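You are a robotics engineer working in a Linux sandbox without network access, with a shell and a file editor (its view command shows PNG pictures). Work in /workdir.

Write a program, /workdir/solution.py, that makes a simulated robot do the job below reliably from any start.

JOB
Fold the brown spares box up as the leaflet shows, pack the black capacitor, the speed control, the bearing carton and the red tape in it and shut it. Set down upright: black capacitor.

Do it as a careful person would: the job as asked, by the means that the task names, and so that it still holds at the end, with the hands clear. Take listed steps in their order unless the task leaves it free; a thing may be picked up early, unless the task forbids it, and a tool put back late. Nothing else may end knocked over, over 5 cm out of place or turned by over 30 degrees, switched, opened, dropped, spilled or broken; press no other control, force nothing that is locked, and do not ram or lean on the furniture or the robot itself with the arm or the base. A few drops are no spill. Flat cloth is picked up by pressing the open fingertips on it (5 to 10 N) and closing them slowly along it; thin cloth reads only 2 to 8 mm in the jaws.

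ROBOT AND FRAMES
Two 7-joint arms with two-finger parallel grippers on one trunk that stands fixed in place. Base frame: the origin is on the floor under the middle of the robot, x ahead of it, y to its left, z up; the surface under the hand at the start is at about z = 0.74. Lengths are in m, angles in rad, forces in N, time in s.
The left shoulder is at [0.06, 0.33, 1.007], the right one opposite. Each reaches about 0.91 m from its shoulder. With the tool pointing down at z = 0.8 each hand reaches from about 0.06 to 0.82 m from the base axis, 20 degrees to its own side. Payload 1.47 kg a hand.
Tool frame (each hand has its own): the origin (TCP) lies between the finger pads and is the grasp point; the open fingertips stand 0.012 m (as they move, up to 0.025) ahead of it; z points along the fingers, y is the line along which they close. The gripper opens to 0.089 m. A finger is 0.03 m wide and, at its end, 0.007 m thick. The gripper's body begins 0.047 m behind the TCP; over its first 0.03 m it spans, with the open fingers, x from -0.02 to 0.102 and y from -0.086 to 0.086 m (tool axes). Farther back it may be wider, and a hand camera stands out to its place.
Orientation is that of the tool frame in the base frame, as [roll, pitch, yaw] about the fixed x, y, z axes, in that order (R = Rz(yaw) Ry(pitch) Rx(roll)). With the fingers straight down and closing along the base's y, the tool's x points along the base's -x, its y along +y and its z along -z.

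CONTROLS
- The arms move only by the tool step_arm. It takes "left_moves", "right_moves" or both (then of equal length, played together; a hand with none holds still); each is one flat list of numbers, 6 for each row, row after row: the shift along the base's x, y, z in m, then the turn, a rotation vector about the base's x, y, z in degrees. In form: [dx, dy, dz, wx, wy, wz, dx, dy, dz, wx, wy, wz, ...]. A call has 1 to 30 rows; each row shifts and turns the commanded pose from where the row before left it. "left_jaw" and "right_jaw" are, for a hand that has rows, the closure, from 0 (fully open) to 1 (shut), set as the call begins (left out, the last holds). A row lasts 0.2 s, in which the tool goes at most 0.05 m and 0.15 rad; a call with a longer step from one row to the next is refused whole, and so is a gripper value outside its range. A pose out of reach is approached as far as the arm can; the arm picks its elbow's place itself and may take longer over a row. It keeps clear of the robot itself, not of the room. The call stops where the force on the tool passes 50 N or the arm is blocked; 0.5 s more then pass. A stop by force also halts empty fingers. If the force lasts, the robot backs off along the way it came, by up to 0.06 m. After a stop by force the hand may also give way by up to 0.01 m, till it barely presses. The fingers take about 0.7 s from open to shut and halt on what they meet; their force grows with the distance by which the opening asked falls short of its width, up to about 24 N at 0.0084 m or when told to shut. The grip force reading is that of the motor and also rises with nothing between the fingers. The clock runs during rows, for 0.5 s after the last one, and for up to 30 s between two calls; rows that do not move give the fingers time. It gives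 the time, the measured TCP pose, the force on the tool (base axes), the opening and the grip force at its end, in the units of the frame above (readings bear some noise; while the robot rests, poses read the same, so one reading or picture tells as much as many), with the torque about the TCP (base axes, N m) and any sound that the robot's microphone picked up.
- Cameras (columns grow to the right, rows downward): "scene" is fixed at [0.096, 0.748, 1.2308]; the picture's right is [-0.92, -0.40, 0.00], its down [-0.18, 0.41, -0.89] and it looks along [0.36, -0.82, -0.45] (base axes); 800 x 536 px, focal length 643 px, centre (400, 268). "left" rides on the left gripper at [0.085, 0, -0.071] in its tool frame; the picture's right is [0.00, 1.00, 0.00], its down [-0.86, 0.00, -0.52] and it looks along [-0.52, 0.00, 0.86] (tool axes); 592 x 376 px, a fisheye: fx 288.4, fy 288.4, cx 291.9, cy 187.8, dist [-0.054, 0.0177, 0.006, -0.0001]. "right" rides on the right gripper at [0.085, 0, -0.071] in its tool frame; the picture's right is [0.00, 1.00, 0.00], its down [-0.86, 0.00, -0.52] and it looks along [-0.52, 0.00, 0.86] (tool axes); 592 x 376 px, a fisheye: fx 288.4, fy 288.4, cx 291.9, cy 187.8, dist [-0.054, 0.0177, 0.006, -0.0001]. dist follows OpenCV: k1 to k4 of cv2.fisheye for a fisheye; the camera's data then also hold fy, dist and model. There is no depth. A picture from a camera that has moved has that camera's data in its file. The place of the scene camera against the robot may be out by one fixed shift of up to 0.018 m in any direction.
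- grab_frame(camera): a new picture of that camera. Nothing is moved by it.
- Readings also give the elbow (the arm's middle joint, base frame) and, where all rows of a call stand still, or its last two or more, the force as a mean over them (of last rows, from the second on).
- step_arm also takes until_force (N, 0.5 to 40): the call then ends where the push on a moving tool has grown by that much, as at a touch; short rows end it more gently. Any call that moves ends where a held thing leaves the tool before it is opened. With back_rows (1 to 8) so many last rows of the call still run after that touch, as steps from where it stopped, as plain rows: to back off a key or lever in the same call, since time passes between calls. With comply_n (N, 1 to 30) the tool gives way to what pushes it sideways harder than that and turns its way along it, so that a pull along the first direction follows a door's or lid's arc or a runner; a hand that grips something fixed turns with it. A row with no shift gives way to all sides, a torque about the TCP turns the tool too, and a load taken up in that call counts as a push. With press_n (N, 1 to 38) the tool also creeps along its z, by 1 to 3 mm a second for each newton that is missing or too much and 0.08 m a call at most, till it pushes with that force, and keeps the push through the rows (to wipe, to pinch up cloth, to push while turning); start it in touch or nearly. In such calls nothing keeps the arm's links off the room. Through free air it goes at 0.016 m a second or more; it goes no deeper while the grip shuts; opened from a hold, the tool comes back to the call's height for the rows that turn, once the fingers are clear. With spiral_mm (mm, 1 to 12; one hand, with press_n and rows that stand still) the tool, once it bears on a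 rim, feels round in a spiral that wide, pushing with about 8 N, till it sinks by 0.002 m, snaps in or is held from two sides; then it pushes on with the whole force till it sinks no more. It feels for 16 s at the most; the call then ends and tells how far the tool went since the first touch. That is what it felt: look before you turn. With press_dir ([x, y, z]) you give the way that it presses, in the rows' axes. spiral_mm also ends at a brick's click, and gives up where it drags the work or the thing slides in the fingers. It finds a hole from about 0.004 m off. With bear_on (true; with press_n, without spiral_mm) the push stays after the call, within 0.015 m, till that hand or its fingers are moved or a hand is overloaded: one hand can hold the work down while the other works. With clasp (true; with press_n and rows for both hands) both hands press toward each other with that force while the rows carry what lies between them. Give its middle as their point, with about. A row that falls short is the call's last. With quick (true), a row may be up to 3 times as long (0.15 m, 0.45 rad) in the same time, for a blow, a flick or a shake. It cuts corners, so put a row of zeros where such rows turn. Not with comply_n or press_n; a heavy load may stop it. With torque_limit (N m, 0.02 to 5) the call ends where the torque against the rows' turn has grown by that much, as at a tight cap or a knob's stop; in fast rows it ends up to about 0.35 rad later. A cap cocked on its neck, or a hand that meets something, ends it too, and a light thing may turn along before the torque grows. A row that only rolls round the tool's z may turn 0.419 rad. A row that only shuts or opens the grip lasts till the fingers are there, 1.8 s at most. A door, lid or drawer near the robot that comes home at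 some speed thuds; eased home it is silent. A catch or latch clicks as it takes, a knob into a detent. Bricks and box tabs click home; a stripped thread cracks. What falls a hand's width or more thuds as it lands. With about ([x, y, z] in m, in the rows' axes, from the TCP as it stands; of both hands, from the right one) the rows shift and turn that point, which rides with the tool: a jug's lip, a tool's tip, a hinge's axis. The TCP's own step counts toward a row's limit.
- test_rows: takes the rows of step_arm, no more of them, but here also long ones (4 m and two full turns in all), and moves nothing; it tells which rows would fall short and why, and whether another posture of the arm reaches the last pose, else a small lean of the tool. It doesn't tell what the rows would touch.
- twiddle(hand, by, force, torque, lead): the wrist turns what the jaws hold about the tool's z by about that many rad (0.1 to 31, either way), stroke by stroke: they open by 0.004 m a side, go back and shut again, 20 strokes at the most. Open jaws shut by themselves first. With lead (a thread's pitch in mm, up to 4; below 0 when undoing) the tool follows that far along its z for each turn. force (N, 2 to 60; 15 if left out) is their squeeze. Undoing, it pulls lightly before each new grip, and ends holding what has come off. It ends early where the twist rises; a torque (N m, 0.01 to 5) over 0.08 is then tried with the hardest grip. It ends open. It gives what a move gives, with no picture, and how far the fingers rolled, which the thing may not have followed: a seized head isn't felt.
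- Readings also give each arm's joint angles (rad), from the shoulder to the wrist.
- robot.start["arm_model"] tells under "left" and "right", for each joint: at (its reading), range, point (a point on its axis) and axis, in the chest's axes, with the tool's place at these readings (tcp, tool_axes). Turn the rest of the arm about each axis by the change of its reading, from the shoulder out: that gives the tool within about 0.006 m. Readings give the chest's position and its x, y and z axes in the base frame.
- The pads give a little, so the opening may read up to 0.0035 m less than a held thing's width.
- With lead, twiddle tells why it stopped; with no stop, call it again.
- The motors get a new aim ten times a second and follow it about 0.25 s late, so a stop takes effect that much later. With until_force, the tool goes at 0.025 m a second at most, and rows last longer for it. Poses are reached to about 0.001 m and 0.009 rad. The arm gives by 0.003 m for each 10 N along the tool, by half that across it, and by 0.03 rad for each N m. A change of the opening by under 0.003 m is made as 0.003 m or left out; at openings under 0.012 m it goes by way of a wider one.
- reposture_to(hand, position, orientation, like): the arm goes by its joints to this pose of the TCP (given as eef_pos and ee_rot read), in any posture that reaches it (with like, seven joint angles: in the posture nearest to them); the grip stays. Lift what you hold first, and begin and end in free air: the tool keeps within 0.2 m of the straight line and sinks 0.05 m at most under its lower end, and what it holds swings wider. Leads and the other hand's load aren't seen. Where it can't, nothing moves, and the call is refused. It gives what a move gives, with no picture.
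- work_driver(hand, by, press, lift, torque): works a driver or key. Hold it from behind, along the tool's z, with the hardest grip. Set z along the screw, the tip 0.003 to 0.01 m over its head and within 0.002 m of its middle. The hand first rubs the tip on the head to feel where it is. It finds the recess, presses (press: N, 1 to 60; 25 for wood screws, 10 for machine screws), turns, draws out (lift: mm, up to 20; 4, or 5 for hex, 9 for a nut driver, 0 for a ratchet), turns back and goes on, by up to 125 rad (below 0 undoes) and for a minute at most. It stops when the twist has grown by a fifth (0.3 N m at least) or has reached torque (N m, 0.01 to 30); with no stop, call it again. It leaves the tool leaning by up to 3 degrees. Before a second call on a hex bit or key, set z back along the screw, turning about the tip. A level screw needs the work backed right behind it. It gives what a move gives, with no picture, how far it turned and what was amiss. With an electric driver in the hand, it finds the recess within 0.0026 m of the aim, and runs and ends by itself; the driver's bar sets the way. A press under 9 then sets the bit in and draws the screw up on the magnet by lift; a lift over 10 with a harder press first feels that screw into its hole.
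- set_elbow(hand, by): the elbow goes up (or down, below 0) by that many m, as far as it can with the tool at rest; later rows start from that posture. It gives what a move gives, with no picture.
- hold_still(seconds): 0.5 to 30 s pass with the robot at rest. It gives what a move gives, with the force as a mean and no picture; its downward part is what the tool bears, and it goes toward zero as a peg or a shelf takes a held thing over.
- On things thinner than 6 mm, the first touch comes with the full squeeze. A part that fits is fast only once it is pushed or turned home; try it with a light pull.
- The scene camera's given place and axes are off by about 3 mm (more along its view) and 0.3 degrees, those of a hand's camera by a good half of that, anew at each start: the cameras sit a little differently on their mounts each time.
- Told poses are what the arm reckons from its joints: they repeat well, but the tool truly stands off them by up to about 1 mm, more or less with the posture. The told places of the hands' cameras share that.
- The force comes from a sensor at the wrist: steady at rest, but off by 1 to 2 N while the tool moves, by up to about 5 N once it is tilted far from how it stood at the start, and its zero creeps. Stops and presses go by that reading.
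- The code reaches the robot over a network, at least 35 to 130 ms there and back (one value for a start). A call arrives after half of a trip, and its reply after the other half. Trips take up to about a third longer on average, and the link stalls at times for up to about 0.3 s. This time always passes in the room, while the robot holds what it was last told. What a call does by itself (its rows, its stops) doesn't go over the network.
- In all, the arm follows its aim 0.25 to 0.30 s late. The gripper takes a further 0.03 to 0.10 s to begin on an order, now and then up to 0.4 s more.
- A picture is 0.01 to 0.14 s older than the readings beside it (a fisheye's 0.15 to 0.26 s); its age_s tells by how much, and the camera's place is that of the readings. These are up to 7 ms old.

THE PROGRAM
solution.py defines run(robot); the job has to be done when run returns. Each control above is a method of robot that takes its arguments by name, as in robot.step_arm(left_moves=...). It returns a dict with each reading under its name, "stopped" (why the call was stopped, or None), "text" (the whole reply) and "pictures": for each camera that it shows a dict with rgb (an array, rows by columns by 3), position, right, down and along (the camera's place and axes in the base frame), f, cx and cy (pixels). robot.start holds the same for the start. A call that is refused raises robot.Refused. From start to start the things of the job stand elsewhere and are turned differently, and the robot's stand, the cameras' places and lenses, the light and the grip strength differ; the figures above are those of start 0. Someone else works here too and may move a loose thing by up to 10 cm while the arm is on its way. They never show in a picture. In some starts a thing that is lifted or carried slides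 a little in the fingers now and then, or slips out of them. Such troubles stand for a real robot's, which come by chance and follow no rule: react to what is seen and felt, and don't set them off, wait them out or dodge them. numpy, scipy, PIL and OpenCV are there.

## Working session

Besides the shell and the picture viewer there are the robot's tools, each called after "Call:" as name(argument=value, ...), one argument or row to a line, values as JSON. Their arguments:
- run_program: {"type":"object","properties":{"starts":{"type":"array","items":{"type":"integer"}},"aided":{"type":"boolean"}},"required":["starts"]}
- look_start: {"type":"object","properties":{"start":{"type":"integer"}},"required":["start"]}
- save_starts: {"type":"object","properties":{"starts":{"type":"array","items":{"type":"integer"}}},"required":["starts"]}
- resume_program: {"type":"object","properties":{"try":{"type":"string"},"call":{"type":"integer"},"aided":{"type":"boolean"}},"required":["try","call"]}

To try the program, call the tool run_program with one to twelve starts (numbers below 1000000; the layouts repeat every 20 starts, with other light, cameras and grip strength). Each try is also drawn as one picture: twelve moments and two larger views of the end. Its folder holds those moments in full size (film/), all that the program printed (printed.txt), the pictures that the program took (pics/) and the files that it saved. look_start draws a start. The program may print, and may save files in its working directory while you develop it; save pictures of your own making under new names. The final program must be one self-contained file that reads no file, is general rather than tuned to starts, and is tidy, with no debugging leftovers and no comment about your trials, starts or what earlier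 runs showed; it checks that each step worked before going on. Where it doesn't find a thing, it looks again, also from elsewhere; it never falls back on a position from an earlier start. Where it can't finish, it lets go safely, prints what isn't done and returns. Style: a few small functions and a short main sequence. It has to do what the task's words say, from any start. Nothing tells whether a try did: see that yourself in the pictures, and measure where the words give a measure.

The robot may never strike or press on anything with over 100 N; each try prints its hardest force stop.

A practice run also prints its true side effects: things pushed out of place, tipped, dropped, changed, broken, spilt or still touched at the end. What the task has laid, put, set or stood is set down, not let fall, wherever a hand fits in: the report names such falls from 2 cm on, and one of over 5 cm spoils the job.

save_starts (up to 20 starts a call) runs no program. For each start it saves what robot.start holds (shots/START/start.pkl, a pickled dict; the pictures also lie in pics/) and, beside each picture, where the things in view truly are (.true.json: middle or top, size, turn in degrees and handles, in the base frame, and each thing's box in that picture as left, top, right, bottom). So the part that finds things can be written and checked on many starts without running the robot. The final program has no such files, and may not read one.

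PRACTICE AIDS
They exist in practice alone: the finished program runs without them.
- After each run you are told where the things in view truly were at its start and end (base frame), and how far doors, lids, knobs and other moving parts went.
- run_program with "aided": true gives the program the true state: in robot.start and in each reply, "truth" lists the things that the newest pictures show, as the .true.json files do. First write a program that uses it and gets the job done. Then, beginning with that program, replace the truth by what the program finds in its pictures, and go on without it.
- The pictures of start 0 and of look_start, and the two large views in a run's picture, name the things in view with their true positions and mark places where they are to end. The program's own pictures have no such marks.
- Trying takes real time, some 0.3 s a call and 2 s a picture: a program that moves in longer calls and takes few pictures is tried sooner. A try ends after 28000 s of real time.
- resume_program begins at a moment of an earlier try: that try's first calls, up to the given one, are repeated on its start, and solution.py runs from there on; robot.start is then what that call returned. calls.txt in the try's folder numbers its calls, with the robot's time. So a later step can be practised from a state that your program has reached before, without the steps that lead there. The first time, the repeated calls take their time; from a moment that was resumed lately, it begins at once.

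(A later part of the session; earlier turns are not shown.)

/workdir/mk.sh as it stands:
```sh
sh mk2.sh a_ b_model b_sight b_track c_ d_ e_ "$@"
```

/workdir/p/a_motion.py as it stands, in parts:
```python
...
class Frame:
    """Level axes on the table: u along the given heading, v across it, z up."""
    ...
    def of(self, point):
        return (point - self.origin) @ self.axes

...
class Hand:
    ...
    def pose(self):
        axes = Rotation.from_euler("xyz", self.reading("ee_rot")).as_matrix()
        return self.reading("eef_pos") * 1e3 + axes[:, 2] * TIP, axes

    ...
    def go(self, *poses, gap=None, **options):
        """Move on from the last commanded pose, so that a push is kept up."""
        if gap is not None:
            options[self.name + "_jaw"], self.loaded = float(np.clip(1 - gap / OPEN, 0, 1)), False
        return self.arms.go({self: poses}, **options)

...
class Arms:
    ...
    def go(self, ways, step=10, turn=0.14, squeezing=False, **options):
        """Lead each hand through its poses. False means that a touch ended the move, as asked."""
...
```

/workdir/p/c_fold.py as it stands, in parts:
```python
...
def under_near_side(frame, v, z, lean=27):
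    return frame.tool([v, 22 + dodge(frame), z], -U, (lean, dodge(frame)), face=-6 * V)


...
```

View /workdir/v/in5502.png

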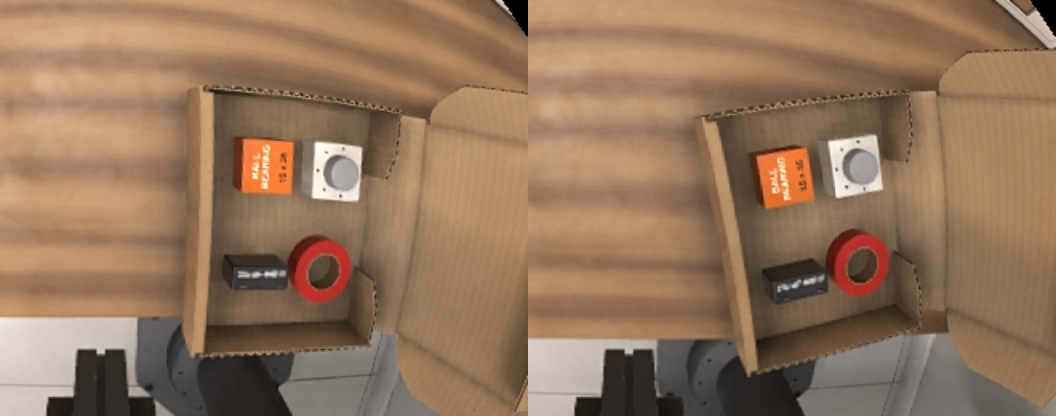

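View /workdir/v/slips_5502.png

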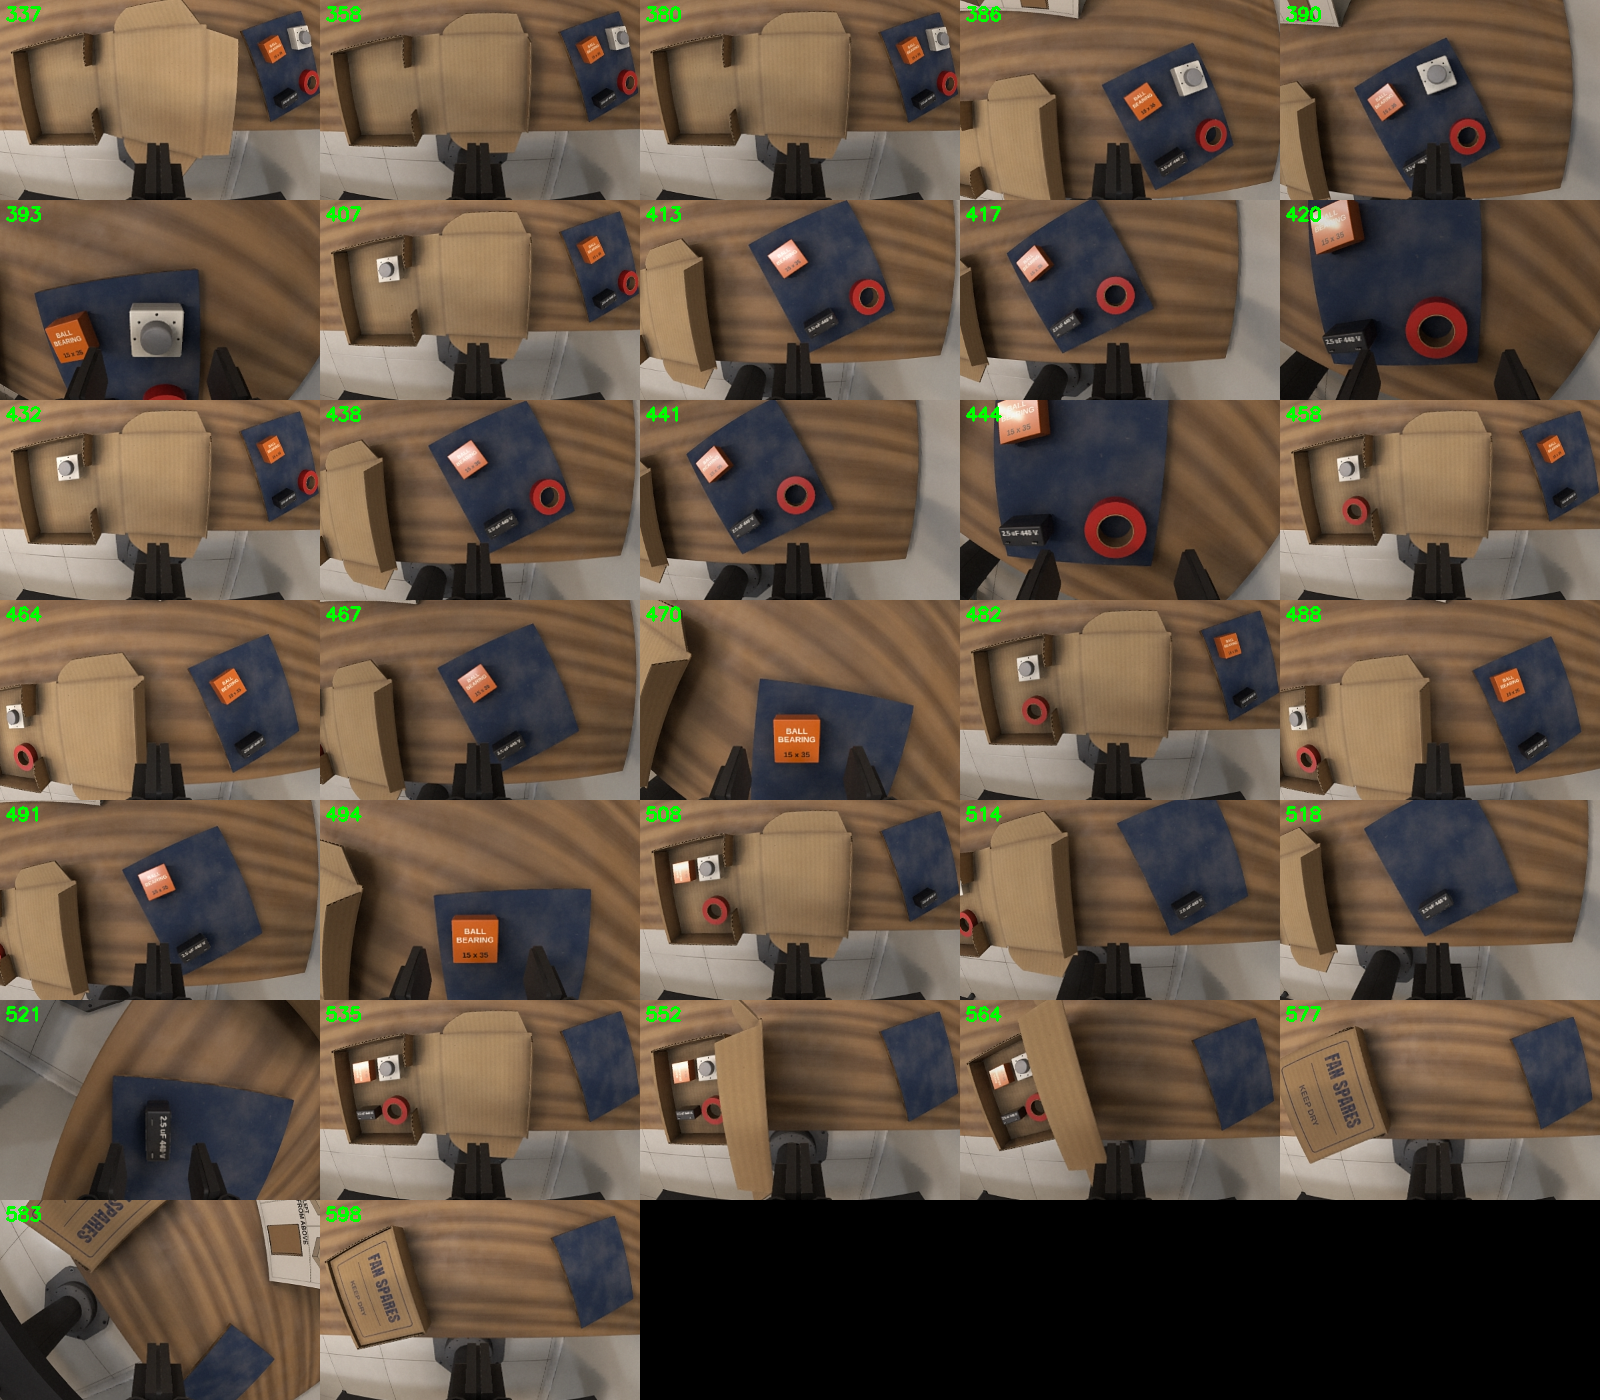

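View /workdir/v/slips_4909.png

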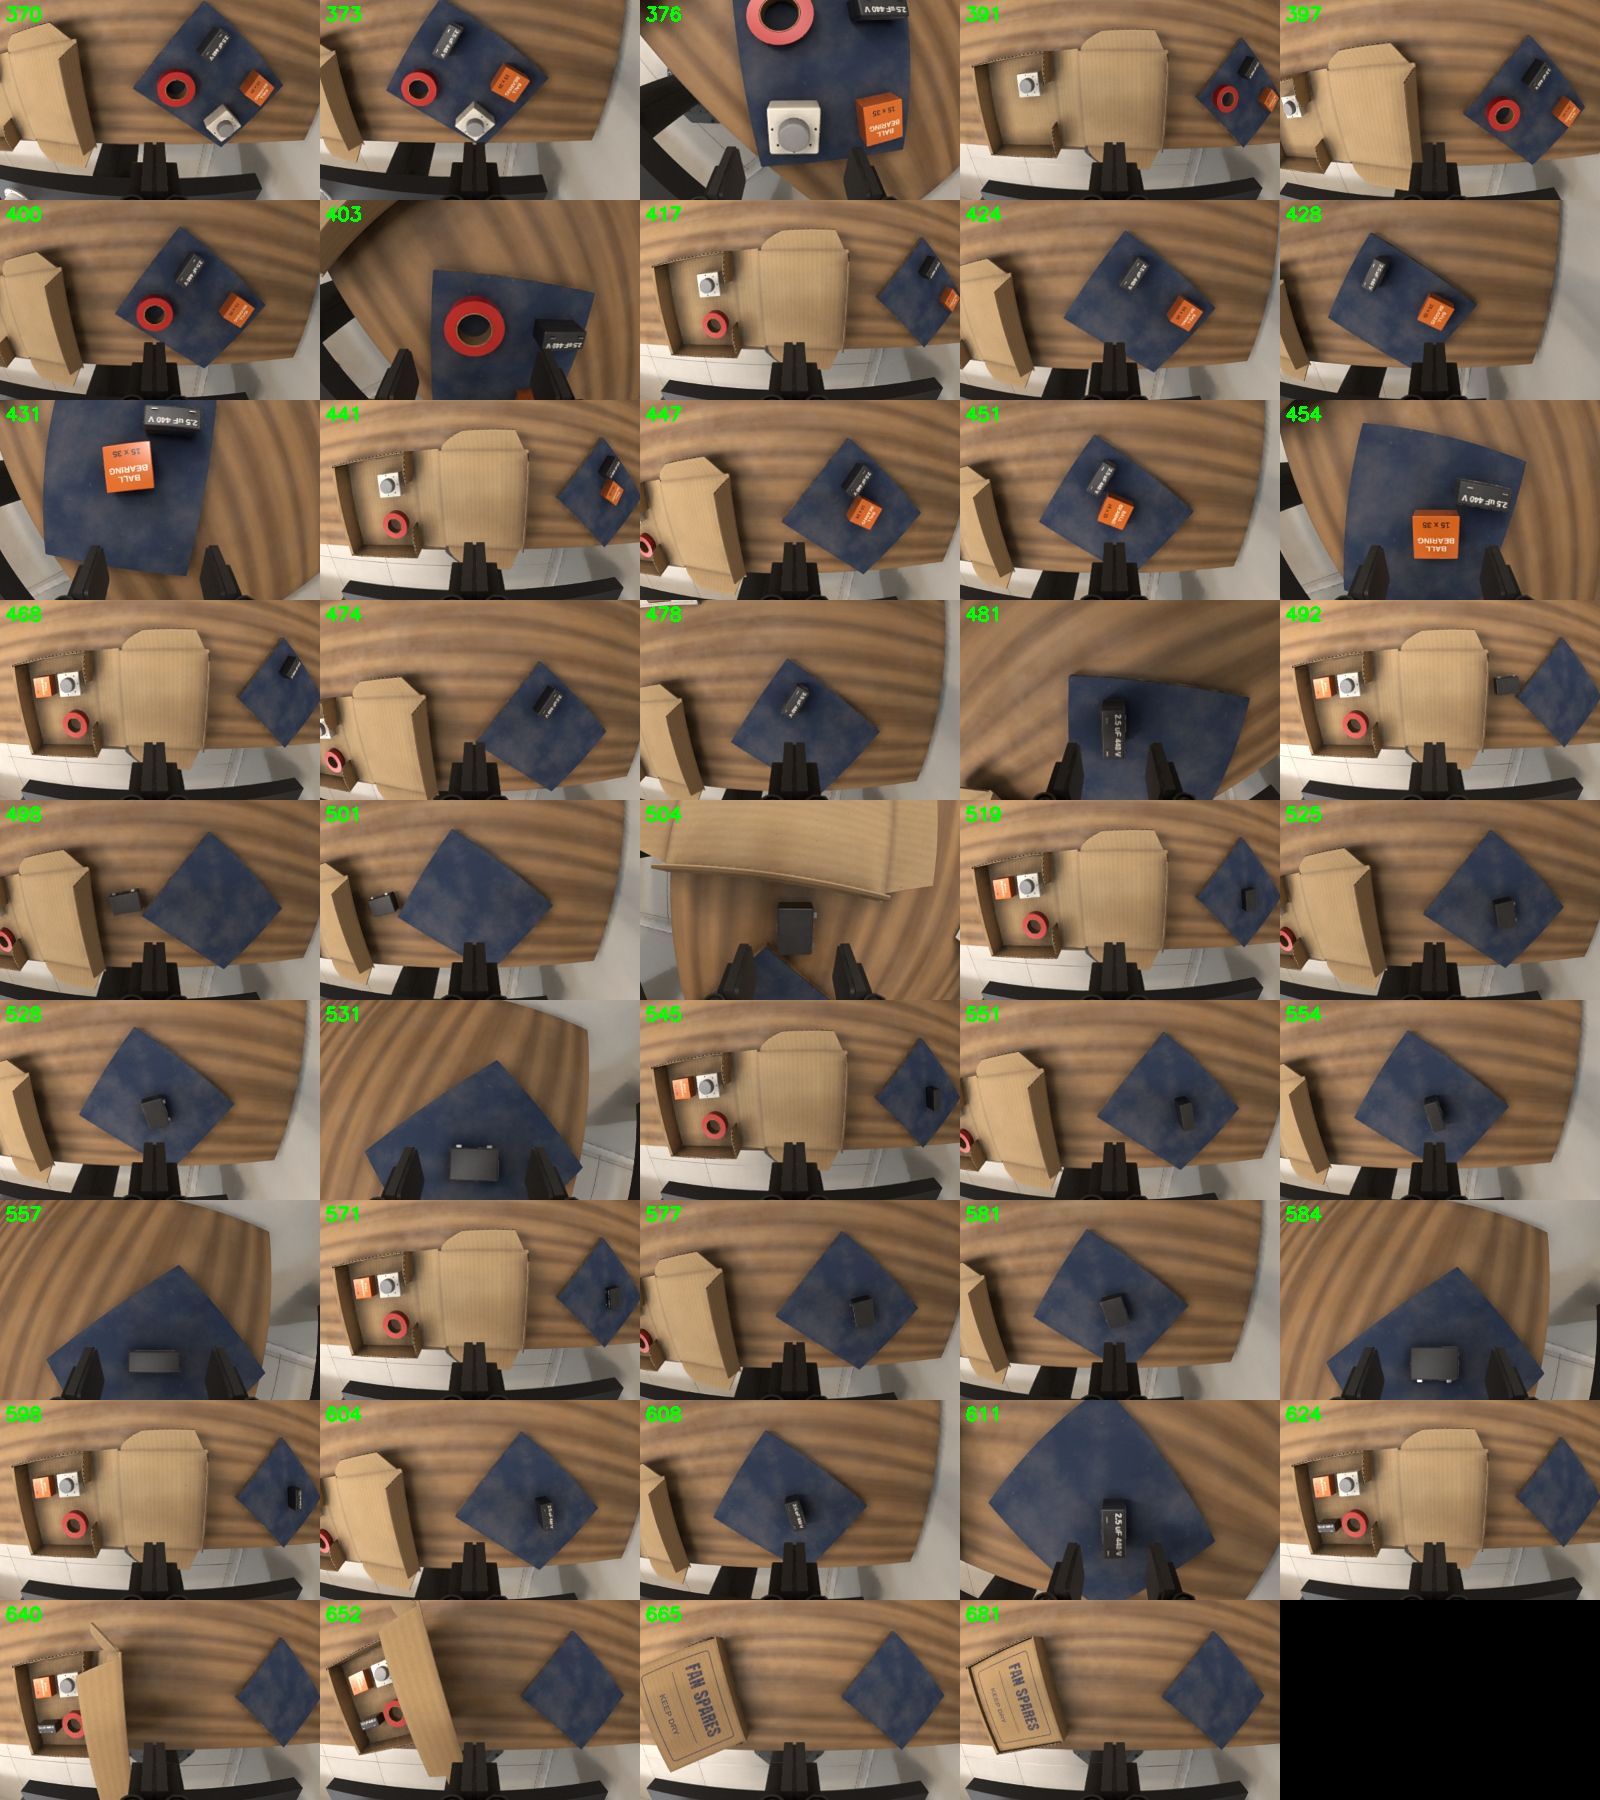

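View /workdir/v/inside_075.png

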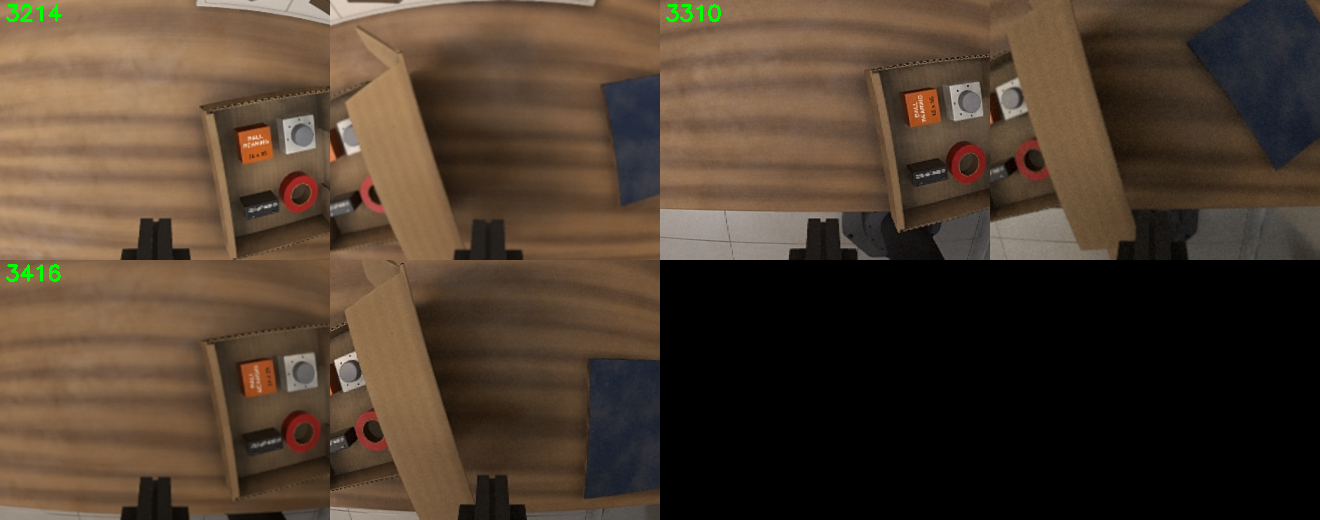

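View /workdir/v/inside_076.png

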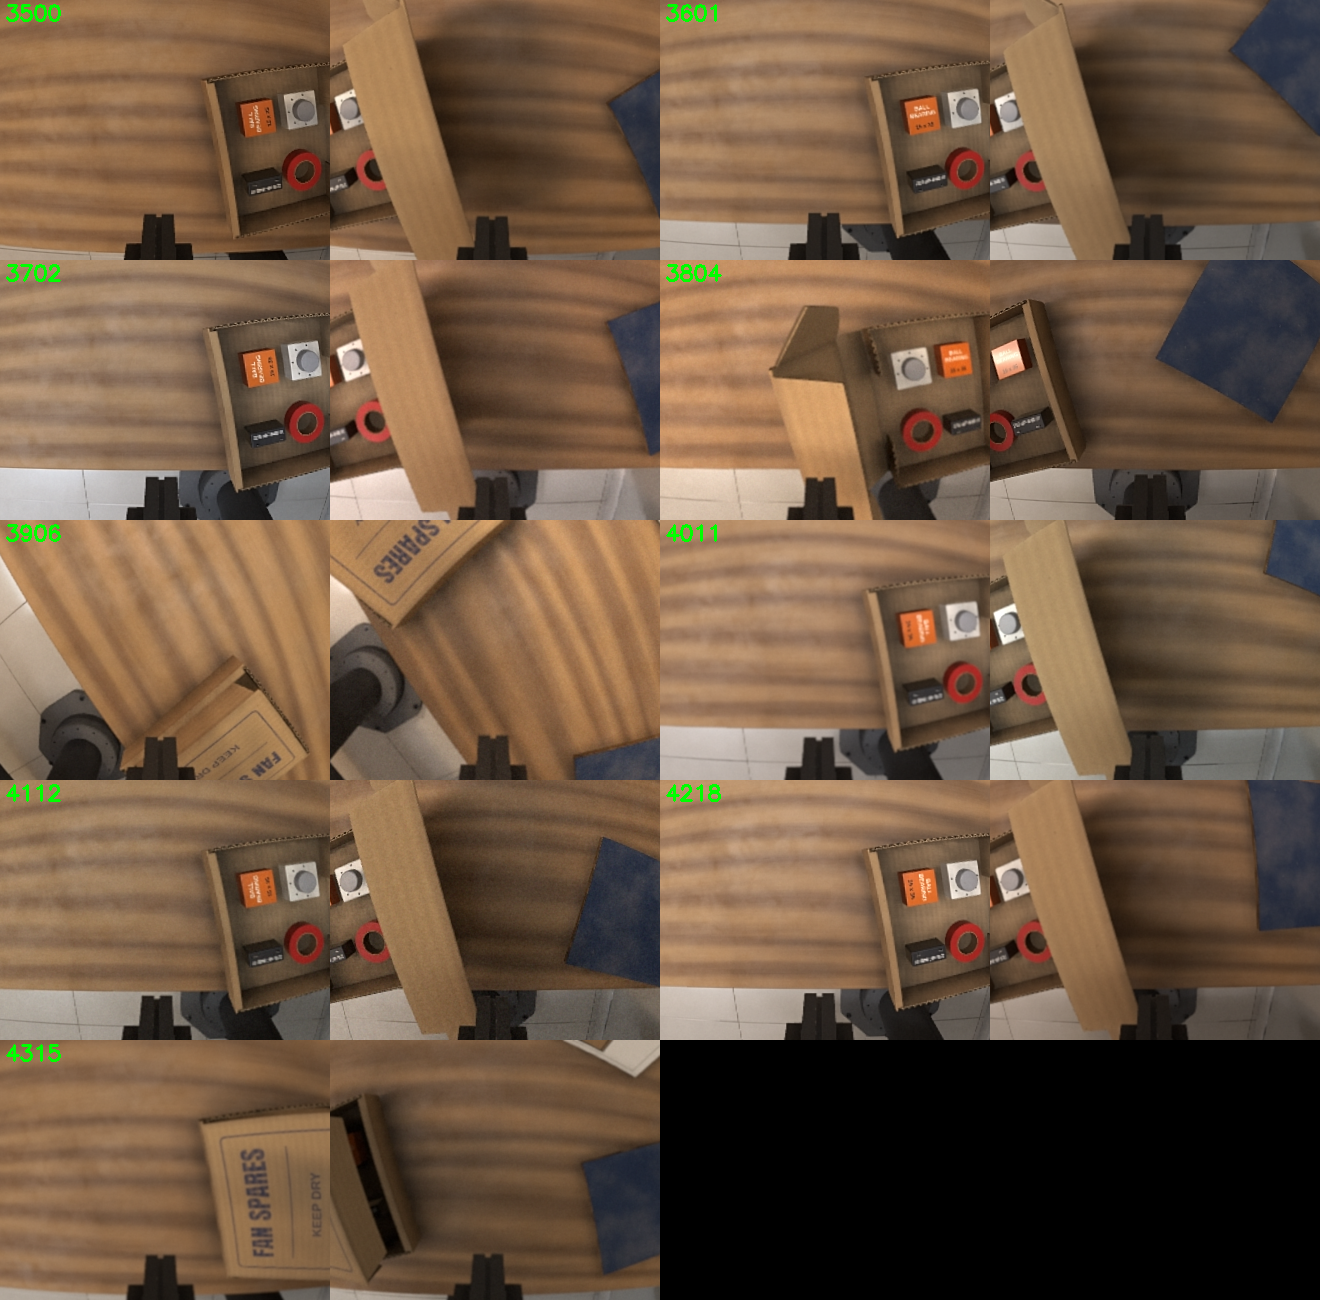

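```bash
cd /workdir && ls p/; cat mk2.sh; sed -n 60,125p runs/079_start5314/calls.txt | cut -c1-170; python3 - <<'E'
import glob,cv2,numpy as np
fs=sorted(glob.glob('runs/076_start4315/pics/*_left.png'))
cv2.imwrite('v/in4315.png',cv2.imread(fs[-4])[0:260,200:560])
E
```

```text
a_motion.py
b_model.py
b_sight.py
b_track.py
c_fold.py
d_pack.py
dev_drop.py
dev_r.py
dev_t1.py
dev_t2.py
dev_truth.py
e_main.py
cd /workdir; cat $(for a in "$@"; do echo p/$a*.py; done) > solution.py; python3 -m py_compile solution.py
60 96.3 s hold_still
61 99.9 s step_arm
62 101.1 s step_arm
63 102.7 s step_arm
64 106.9 s step_arm
65 108.0 s hold_still
66 108.1 s grab_frame
67 108.2 s grab_frame
68 108.4 s grab_frame
69 111.9 s step_arm
70 113.4 s step_arm
71 115.2 s step_arm
72 118.7 s step_arm
73 120.1 s step_arm
74 122.5 s step_arm
75 124.3 s step_arm
76 125.1 s step_arm
77 127.0 s step_arm
78 127.8 s step_arm
79 129.7 s step_arm
80 131.1 s step_arm
81 134.7 s step_arm
82 135.8 s hold_still
83 136.0 s grab_frame
84 136.1 s grab_frame
85 136.2 s grab_frame
86 138.7 s step_arm
87 141.1 s step_arm
88 142.2 s hold_still
89 142.3 s grab_frame
90 142.5 s grab_frame
91 148.0 s step_arm
92 150.2 s step_arm
93 152.2 s step_arm
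94 154.6 s step_arm
95 156.2 s step_arm
96 158.6 s step_arm
97 163.8 s step_arm
98 174.4 s hold_still
99 176.1 s step_arm
100 177.5 s step_arm
101 181.0 s step_arm
102 182.1 s hold_still
103 182.2 s grab_frame
104 182.3 s grab_frame
105 182.4 s grab_frame
106 187.9 s step_arm
107 189.4 s step_arm
108 190.7 s step_arm
109 193.1 s step_arm
110 194.3 s step_arm
111 195.6 s step_arm
112 196.8 s step_arm
113 200.2 s step_arm
114 201.3 s hold_still
115 201.4 s grab_frame
116 201.6 s grab_frame
117 201.7 s grab_frame
118 208.3 s step_arm
119 209.8 s step_arm
120 211.8 s step_arm
121 212.8 s step_arm
122 214.8 s step_arm
123 216.4 s step_arm
124 221.8 s step_arm
125 232.5 s hold_still
```

View /workdir/v/in4315.png

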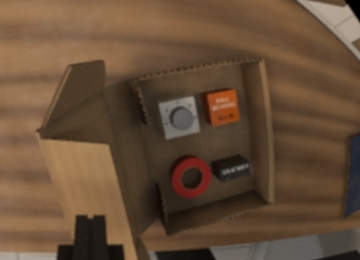

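```bash
cd /workdir
cat p/dev_r.py; echo ------; cat p/dev_t1.py; echo ------; cat p/dev_t2.py; echo -----; cat runs/074*/solution.py | tail -30; cat runs/074*/printed.txt | head -30; cat runs/071*/printed.txt | head -40
```

```text
def run(robot):
    arms = Arms(robot); arms.mounts[:] = [[0.6232569974538575, -0.5974639279974081, 4.334346200092209, 0.03911390080874157, 0.04321629452601119, 0.113723318103299], [-0.41241965909360295, -0.7935985808088434, 0.8991630080379225, 0.054432453376162544, -0.12069897617004156, 0.11169587787302918], [1.6142785287955412, 12.593670133003055, 2.4683797369104616, -0.06895158310087107, 0.21648627835969553, 0.06284895472121596]]
    box = Box(arms, np.array([540.9, 164.3, -75.9]), 434.0); box.angles.update({'floor': 0.0, 'front': 90, 'top': 88, 'inner': 88, 'back': 84, 'lid': 66, 'flap': 94, 'near': 83, 'near wing': 87, 'near front ear': 98, 'near back ear': 92, 'far': 87, 'far wing': 87, 'far front ear': 98, 'far back ear': 95}); box.board = Thing("board", [625.5973426218567, -336.3681498515542, -18.099727354756617, 0.0], (170, 200, 12))
    perform(arms, box, press_lid_shut, first=lower_lid, expect={"back": (78, 102), "lid": (80, 104)},
            done=lambda: box.angles["back"] + box.angles["lid"] > 177)
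------

np.set_printoptions(suppress=True, precision=2, linewidth=200)
def run(robot):
    arms = Arms(robot); hand = arms.right
    for h in (arms.left, arms.right): h.straighten(h.view(500, 230))
    def show(t): print(t, "%.1f" % arms.reply["clock"], hand.reading("elbow") * 1e3, hand.reading("joint angles"), hand.pose[0].round(1))
    def up():
        show("fly")
        try:
            arms.reply = robot.set_elbow(hand="right", by=0.2); show("up "); print([l for l in arms.reply["text"].split("\n") if not l.startswith(("clock", "left", "right_", "chest"))])
        except robot.Refused as e: print(e)
    frame = Frame(477, 264, -90)
    point, axes = along_lid(frame, -158, 247)
    hand.fly(lifted(frame.swung((point, axes), BACK_CREASE, U, 31), 50)); up(); up()
    arms.withdraw([hand], 480, 230); show("view")
    hand.fly(Frame(485, -344, -90).tool([0, 0, 190], -V)); up()
    hand.fly(Frame(413, -343, 100).tool([0, 0, 110], U, (0, -8))); up()
    arms.withdraw([hand], 550, -40); up()
------
def test(arms, box):
    look_at_box(arms, box, {"back": (-5, 25)})
    shut_box(arms, box)
    arms.wait(20); look_at_box(arms, box, {})
-----
    perform(arms, box, press_lid_shut, first=lower_lid, expect={"back": (78, 102), "lid": (80, 104)},
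            done=lambda: box.angles["back"] + box.angles["lid"] > 177)


def run(robot):
    arms, stages = Arms(robot), {"folded": fold_box, "packed": pack_box, "shut": shut_box}
    try:
        box = survey(arms)
        for name in list(stages):
            stages[name](arms, box)
            del stages[name]
    except (Trouble, robot.Refused) as trouble:
        print(f"Stopped: {trouble}. The box is not {' or '.join(stages)}.")
        arms.let_go()


def run(robot):
    arms = Arms(robot)
    frame = Frame(395.157, 213.175, 87.721 - 180)
    np.set_printoptions(precision=1, suppress=True)
    start = arms.left.pose[0][0]
    for k in range(8):
        frame = Frame(395.157 + arms.left.pose[0][0] - start, 213.175, 87.721 - 180)
        try:
            arms.right.go(*[under_near_side(frame, *p) for p in [(139, -15), (130, -2), (127.3, 1.7)]], step=6)
        except Trouble as t:
            print(k, arms.reply["text"][:900])
            return
        print(k, arms.left.pose[0], arms.left.force, round(arms.left.opening, 1), arms.right.force)
        arms.right.go(under_near_side(frame, 139, -15), under_near_side(frame, 151, -16), step=6)
0 [433.2 195.4 743.4] [ 5.1 -0.8 16.7] 0.0 [-11.   -0.2  -1.4]
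1 [433.2 195.5 743.4] [ 5.4 -0.7 16.6] 0.0 [-10.4  -1.4  -0.7]
2 [433.2 195.5 743.3] [ 5.2 -0.6 16.8] 0.0 [-8.7 -1.4 -1. ]
3 [433.1 195.5 743.3] [ 5.  -0.7 17. ] 0.0 [-8.5 -1.6 -0.8]
4 [433.  195.6 743.3] [ 4.8 -0.5 17.1] 0.0 [-7.7 -2.6 -0.8]
5 [433.  195.6 743.3] [ 4.6 -0.7 17.5] 0.0 [-6.8 -1.4 -1.1]
6 [432.9 195.6 743.3] [ 4.7 -0.9 17.7] 0.0 [-6.3 -1.  -1.1]
7 [432.8 195.7 743.3] [ 4.6 -0.6 17.5] 0.0 [-6.3 -1.1 -1.2]
[429.8 194.  743.2] [-0.1 -2.2 19.9] 0.0 [160.2  38.2 -19.3] [241.4 183.2 721.5] [237.5 182.4 720.7]
(145, -15.5) [429.8 194.  743.2] [ 0.1 -2.5 19.4] [-0.2  0.1  0. ] 0.0 [-4.4 -0.8 -0.9]
(139, -15) [431.  194.5 743. ] [ 2.  -1.8 18.3] [-0.2  0.1 -0. ] 0.0 [-9.4 -0.8 -0.9]
(137.5, -13) [431.6 194.8 743.1] [ 3.2 -1.6 18. ] [-0.1  0.1 -0. ] 0.0 [-9.7 -0.5 -1.3]
(136, -11) [432.1 195.  743.1] [ 4.1 -1.6 17.4] [-0.1  0.1 -0. ] 0.0 [-10.5  -0.7  -1.7]
(134.5, -9) [432.2 194.9 743.2] [ 4.4 -1.3 17.1] [-0.2  0.   0. ] 0.0 [-10.6  -1.1  -1.7]
(133, -6.5) [432.9 195.2 743.3] [ 5.4 -1.2 16.7] [-0.1 -0.   0. ] 0.0 [-10.8   0.5  -2.1]
(131.5, -4) [433.2 195.2 743.3] [ 6.1 -1.2 16.2] [-0.1 -0.   0.1] 0.0 [-11.6   0.2  -2.2]
(130, -2) [434.  195.5 743.4] [ 7.  -1.3 15.6] [-0.1 -0.1  0.1] 0.0 [-12.6  -1.4  -1.4]
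(128, 1) [434.2 195.6 743.4] [ 7.7 -1.2 15.2] [-0.1 -0.1  0.1] 0.0 [-13.2  -0.4  -0.4]
(126, 3.5) [434.3 195.6 743.5] [ 7.6 -1.  15.3] [-0.1 -0.1  0.1] 0.0 [-13.6  -0.7   0.6]
(122, 9) [434.3 195.6 743.4] [ 7.5 -0.9 15.6] [-0.1 -0.   0.1] 0.0 [-7.   0.6  0.2]
(112, 18) [434.3 195.6 743.4] [ 7.4 -0.9 15.7] [-0.1 -0.   0.1] 0.0 [-4.   0.4 -0.4]
```

```bash
cd /workdir && cat > p/dev_r.py <<'E'


def run(robot):
    print(robot.start["text"][:1800])
    for name in ("scene", "left", "right"):
        robot.grab_frame(camera=name)
E
sh mk.sh dev_r
```

```text
(no output)
```

Call:
resume_program(
  try="079_start5314",
  call=75,
)

```text
start 5314: the program ran to its end; ended at 125 s after 3 calls; force stops 1, the hardest at 50 N; side effects: spares box is still touched; picture: runs/080_start5314/film.png
truly, at the start (base frame, m): brown spares box middle [0.367, 0.205, 0.741], turned 174.0 degrees; black capacitor middle [0.504, -0.224, 0.768], turned -159.0 degrees; brown spares box inside top [0.367, 0.203, 0.743], turned 174.0 degrees; speed control middle [0.452, -0.348, 0.77], turned -170.0 degrees; bearing carton middle [0.533, -0.325, 0.764], turned -156.0 degrees; red tape middle [0.424, -0.25, 0.761], turned -164.0 degrees; brown spares box back wall middle [0.357, 0.1, 0.741], turned to -0.0 degrees (shut 90.0, open 0.0); brown spares box lid middle [0.347, 0.0, 0.741], turned to 0.0 degrees (shut 90.0, open 0.0); brown spares box left back ear middle [0.476, 0.088, 0.741], turned to 0.0 degrees (shut 90.0, open 0.0); spares board middle [0.479, -0.288, 0.746], turned -164.0 degrees; brown spares box left lid wing middle [0.456, -0.014, 0.741], turned to 0.0 degrees (shut 90.0, open 0.0); brown spares box right back ear middle [0.237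, 0.112, 0.741], turned to 0.0 degrees (shut 90.0, open 0.0); brown spares box left side middle [0.487, 0.193, 0.741], turned to 0.0 degrees (shut 90.0, open 0.0); brown spares box right lid wing middle [0.236, 0.007, 0.741], turned to 0.0 degrees (shut 90.0, open 0.0); brown spares box lid flap middle [0.337, -0.096, 0.741], turned to 0.0 degrees (shut 90.0, open 0.0); brown spares box right side middle [0.247, 0.217, 0.741], turned to 0.0 degrees (shut 90.0, open 0.0)
truly, at the end (base frame, m): brown spares box middle [0.356, 0.195, 0.741], turned -179.0 degrees; black capacitor middle [0.504, -0.224, 0.768], turned -159.0 degrees; brown spares box inside top [0.356, 0.194, 0.743], turned -179.0 degrees; speed control middle [0.452, -0.348, 0.77], turned -170.0 degrees; bearing carton middle [0.533, -0.325, 0.764], turned -156.0 degrees; red tape middle [0.424, -0.25, 0.761], turned -164.0 degrees; brown spares box right side middle [0.236, 0.193, 0.742], turned to 0.3 degrees (shut 90.0, open 0.0); brown spares box right back ear middle [0.238, 0.087, 0.742], turned to 0.0 degrees (shut 90.0, open 0.0); brown spares box left side middle [0.476, 0.198, 0.748], turned to 16.3 degrees (shut 90.0, open 0.0); brown spares box back wall middle [0.359, 0.089, 0.741], turned to 0.0 degrees (shut 90.0, open 0.0); brown spares box front wall middle [0.354, 0.301, 0.742], turned to 0.3 degrees (shut 90.0, open 0.0); brown spares box left back ear middle [0.478, 0.093, 0.748], turned to 0.3 degrees (shut 90.0, open 0.0); brown spares box left front ear middle [0.473, 0.305, 0.749], turned to 0.7 degrees (shut 90.0, open 0.0); brown spares box wall top middle [0.353, 0.328, 0.742], turned to -0.1 degrees (shut 90.0, open 0.0); brown spares box right front ear middle [0.233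, 0.3, 0.742], turned to 0.0 degrees (shut 90.0, open 0.0); brown spares box inner wall middle [0.353, 0.355, 0.742], turned to 0.1 degrees (shut 90.0, open 0.0)
truly, parts that move: brown spares box back wall turns from 90 (shut) to 0 (open) degrees: -0 at the start, -0.1 to 14.4 on the way, 0 at the end; brown spares box lid turns from 90 (shut) to 0 (open) degrees: 0 at the start, 0 to 0 on the way, 0 at the end; brown spares box left back ear turns from 90 (shut) to 0 (open) degrees: 0 at the start, 0 to 0.3 on the way, 0.3 at the end; brown spares box left lid wing turns from 90 (shut) to 0 (open) degrees: 0 at the start, 0 to 1.4 on the way, 1.4 at the end; brown spares box right back ear turns from 90 (shut) to 0 (open) degrees: 0 at the start, 0 to 0 on the way, 0 at the end; brown spares box left side turns from 90 (shut) to 0 (open) degrees: 0 at the start, -0.1 to 44.4 on the way, 16.3 at the end; brown spares box right lid wing turns from 90 (shut) to 0 (open) degrees: 0 at the start, 0 to 0 on the way, -0 at the end; brown spares box lid flap turns from 90 (shut) to 0 (open) degrees: 0 at the start, 0 to 0 on the way, 0 at the end
clock: 124.3
left_eef_pos: [0.3889, 0.1923, 0.7658]
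left_ee_rot: [2.655, -0.016, 0.01]
left_contact_force: [-0.1, -0.7, 3.0]
left_ft_torque: [-0.02, 0.05, 0.03]
left_opening: 0.0004
left_finger_force: 0.4
left_joint angles: [0.271, 0.08, -0.017, 2.669, 1.129, 0.522, -0.775]
left_elbow: [0.1329, 0.311, 1.2951]
right_eef_pos: [0.1935, 0.1526, 0.7474]
right_ee_rot: [2.695, -0.258, 1.594]
right_contact_force: [0.1, -0.2, 0.2]
right_ft_torque: [0.03, 0.02, 0.01]
right_opening: 0.0
right_finger_force: 22.5
right_joint angles: [1.07, 0.443, 0.29, 2.246, -1.419, 0.487, 1.08]
right_elbow: [0.1291, -0.1731, 1.2499]
right joints allow a turn about the tool's z of: [1.92, -4.014]
chest position: [0.0, -0.0001, 1.0071]
chest axes: [[1.0, 0.0, 0.0], [0.0, 1.0, 0.0], [0.0, 0.0, 1.0]]
stops so far: 1, the hardest at 50 N
stopped in row 6 (left hand): the force on the tool passed its limit at 50 N (the readings are from after the stop); the commanded pose is now the measured one
```

```bash
cd /workdir && cat > p/dev_r.py <<'E'


def run(robot):
    from scipy.optimize import least_squares
    np.set_printoptions(precision=1, suppress=True)
    class R:
        Refused = robot.Refused
        def hold_still(self, seconds): return robot.start
    arms = Arms(R()); arms.robot = robot
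    p, a = arms.right.pose
    def miss(v):
        q, b = under_near_side(Frame(*v), 151, -16)
        return np.r_[(q - p)[:2], 100 * (b - a).ravel()]
    v = least_squares(miss, [356, 195, -89]).x
    frame = Frame(*v); print(v, frame.of(p), arms.left.pose[0], arms.left.force, arms.right.force)
    path = PATH
    try:
        arms.right.go(*[under_near_side(frame, *point) for point in path], step=6)
        print("through", arms.left.pose[0], arms.left.force, arms.right.force)
    except Trouble as t:
        print(t)
PATH = [(139, -15), (130, -2), (122, 9), (112, 18), (100, 27), (90, 33, 25), (78, 30, 20), (70, 22, 20), (67, 17, 20)]
E
sh mk.sh dev_r
```

```text
(no output)
```

Call:
resume_program(
  try="079_start5314",
  call=74,
)

```text
start 5314: the program ran to its end; ended at 128 s after 1 calls; force stops 0; side effects: spares box is still touched; spares box right side is still touched; picture: runs/081_start5314/film.png
truly, at the start (base frame, m): brown spares box middle [0.367, 0.205, 0.741], turned 174.0 degrees; black capacitor middle [0.504, -0.224, 0.768], turned -159.0 degrees; brown spares box inside top [0.367, 0.203, 0.743], turned 174.0 degrees; speed control middle [0.452, -0.348, 0.77], turned -170.0 degrees; bearing carton middle [0.533, -0.325, 0.764], turned -156.0 degrees; red tape middle [0.424, -0.25, 0.761], turned -164.0 degrees; brown spares box back wall middle [0.357, 0.1, 0.741], turned to -0.0 degrees (shut 90.0, open 0.0); brown spares box lid middle [0.347, 0.0, 0.741], turned to 0.0 degrees (shut 90.0, open 0.0); brown spares box left back ear middle [0.476, 0.088, 0.741], turned to 0.0 degrees (shut 90.0, open 0.0); spares board middle [0.479, -0.288, 0.746], turned -164.0 degrees; brown spares box left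 lid wing middle [0.456, -0.014, 0.741], turned to 0.0 degrees (shut 90.0, open 0.0); brown spares box right back ear middle [0.237, 0.112, 0.741], turned to 0.0 degrees (shut 90.0, open 0.0); brown spares box left side middle [0.487, 0.193, 0.741], turned to 0.0 degrees (shut 90.0, open 0.0); brown spares box right lid wing middle [0.236, 0.007, 0.741], turned to 0.0 degrees (shut 90.0, open 0.0); brown spares box lid flap middle [0.337, -0.096, 0.741], turned to 0.0 degrees (shut 90.0, open 0.0); brown spares box right side middle [0.247, 0.217, 0.741], turned to 0.0 degrees (shut 90.0, open 0.0)
truly, at the end (base frame, m): brown spares box middle [0.357, 0.196, 0.741], turned -179.0 degrees; black capacitor middle [0.504, -0.224, 0.768], turned -159.0 degrees; brown spares box inside top [0.357, 0.194, 0.743], turned -179.0 degrees; speed control middle [0.452, -0.348, 0.77], turned -170.0 degrees; bearing carton middle [0.533, -0.325, 0.764], turned -156.0 degrees; red tape middle [0.424, -0.25, 0.761], turned -164.0 degrees; brown spares box right side middle [0.278, 0.194, 0.758], turned to 138.1 degrees (shut 90.0, open 0.0); brown spares box right back ear middle [0.279, 0.089, 0.759], turned to -5.9 degrees (shut 90.0, open 0.0); brown spares box left side middle [0.477, 0.198, 0.748], turned to 16.2 degrees (shut 90.0, open 0.0); brown spares box back wall middle [0.359, 0.09, 0.741], turned to 0.1 degrees (shut 90.0, open 0.0); brown spares box front wall middle [0.355, 0.302, 0.742], turned to 0.1 degrees (shut 90.0, open 0.0); brown spares box left back ear middle [0.478, 0.093, 0.748], turned to 0.3 degrees (shut 90.0, open 0.0); brown spares box left front ear middle [0.474, 0.306, 0.749], turned to 0.7 degrees (shut 90.0, open 0.0); brown spares box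 wall top middle [0.354, 0.329, 0.742], turned to -0.1 degrees (shut 90.0, open 0.0); brown spares box right front ear middle [0.274, 0.302, 0.76], turned to -5.9 degrees (shut 90.0, open 0.0); brown spares box inner wall middle [0.353, 0.356, 0.742], turned to 0.1 degrees (shut 90.0, open 0.0)
truly, parts that move: brown spares box back wall turns from 90 (shut) to 0 (open) degrees: -0 at the start, -0.1 to 14.4 on the way, 0.1 at the end; brown spares box lid turns from 90 (shut) to 0 (open) degrees: 0 at the start, 0 to 0 on the way, 0 at the end; brown spares box left back ear turns from 90 (shut) to 0 (open) degrees: 0 at the start, 0 to 0.3 on the way, 0.3 at the end; brown spares box left lid wing turns from 90 (shut) to 0 (open) degrees: 0 at the start, 0 to 1.4 on the way, 1.4 at the end; brown spares box right back ear turns from 90 (shut) to 0 (open) degrees: 0 at the start, -5.9 to 0 on the way, -5.9 at the end; brown spares box left side turns from 90 (shut) to 0 (open) degrees: 0 at the start, -0.1 to 44.4 on the way, 16.2 at the end; brown spares box right lid wing turns from 90 (shut) to 0 (open) degrees: 0 at the start, 0 to 0 on the way, -0 at the end; brown spares box lid flap turns from 90 (shut) to 0 (open) degrees: 0 at the start, 0 to 0 on the way, 0 at the end
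[352.7 196.5 -89.4] [156.4  36.3 -18.9] [388.1 180.4 743. ] [ 0.7 -2.2 21.4] [ 0.1 -0.4  0.4]
through [391.4 181.8 743.4] [ 6.4 -0.3 17.8] [-7.1 -6.5 12.9]
```

```bash
cd /workdir && cp final_v5.py solution.py && python3 -m py_compile solution.py && for r in runs/078_* runs/079_*; do cmp solution.py $r/solution.py && echo "same: $r"; done; grep -c "^def run" solution.py; grep -n -i -E "truth|debug|open\(|imwrite|pickle|\.save" solution.py; tail -12 solution.py
```

```text
same: runs/078_start4406
same: runs/078_start4503
same: runs/078_start4605
same: runs/078_start4707
same: runs/078_start4808
same: runs/078_start4909
same: runs/079_start5013
same: runs/079_start5117
same: runs/079_start5219
same: runs/079_start5314
same: runs/079_start5415
same: runs/079_start5502
1


def run(robot):
    arms, stages = Arms(robot), {"folded": fold_box, "packed": pack_box, "shut": shut_box}
    try:
        box = survey(arms)
        for name in list(stages):
            stages[name](arms, box)
            del stages[name]
    except (Trouble, robot.Refused) as trouble:
        print(f"Stopped: {trouble}. The box is not {' or '.join(stages)}.")
        arms.let_go()
```

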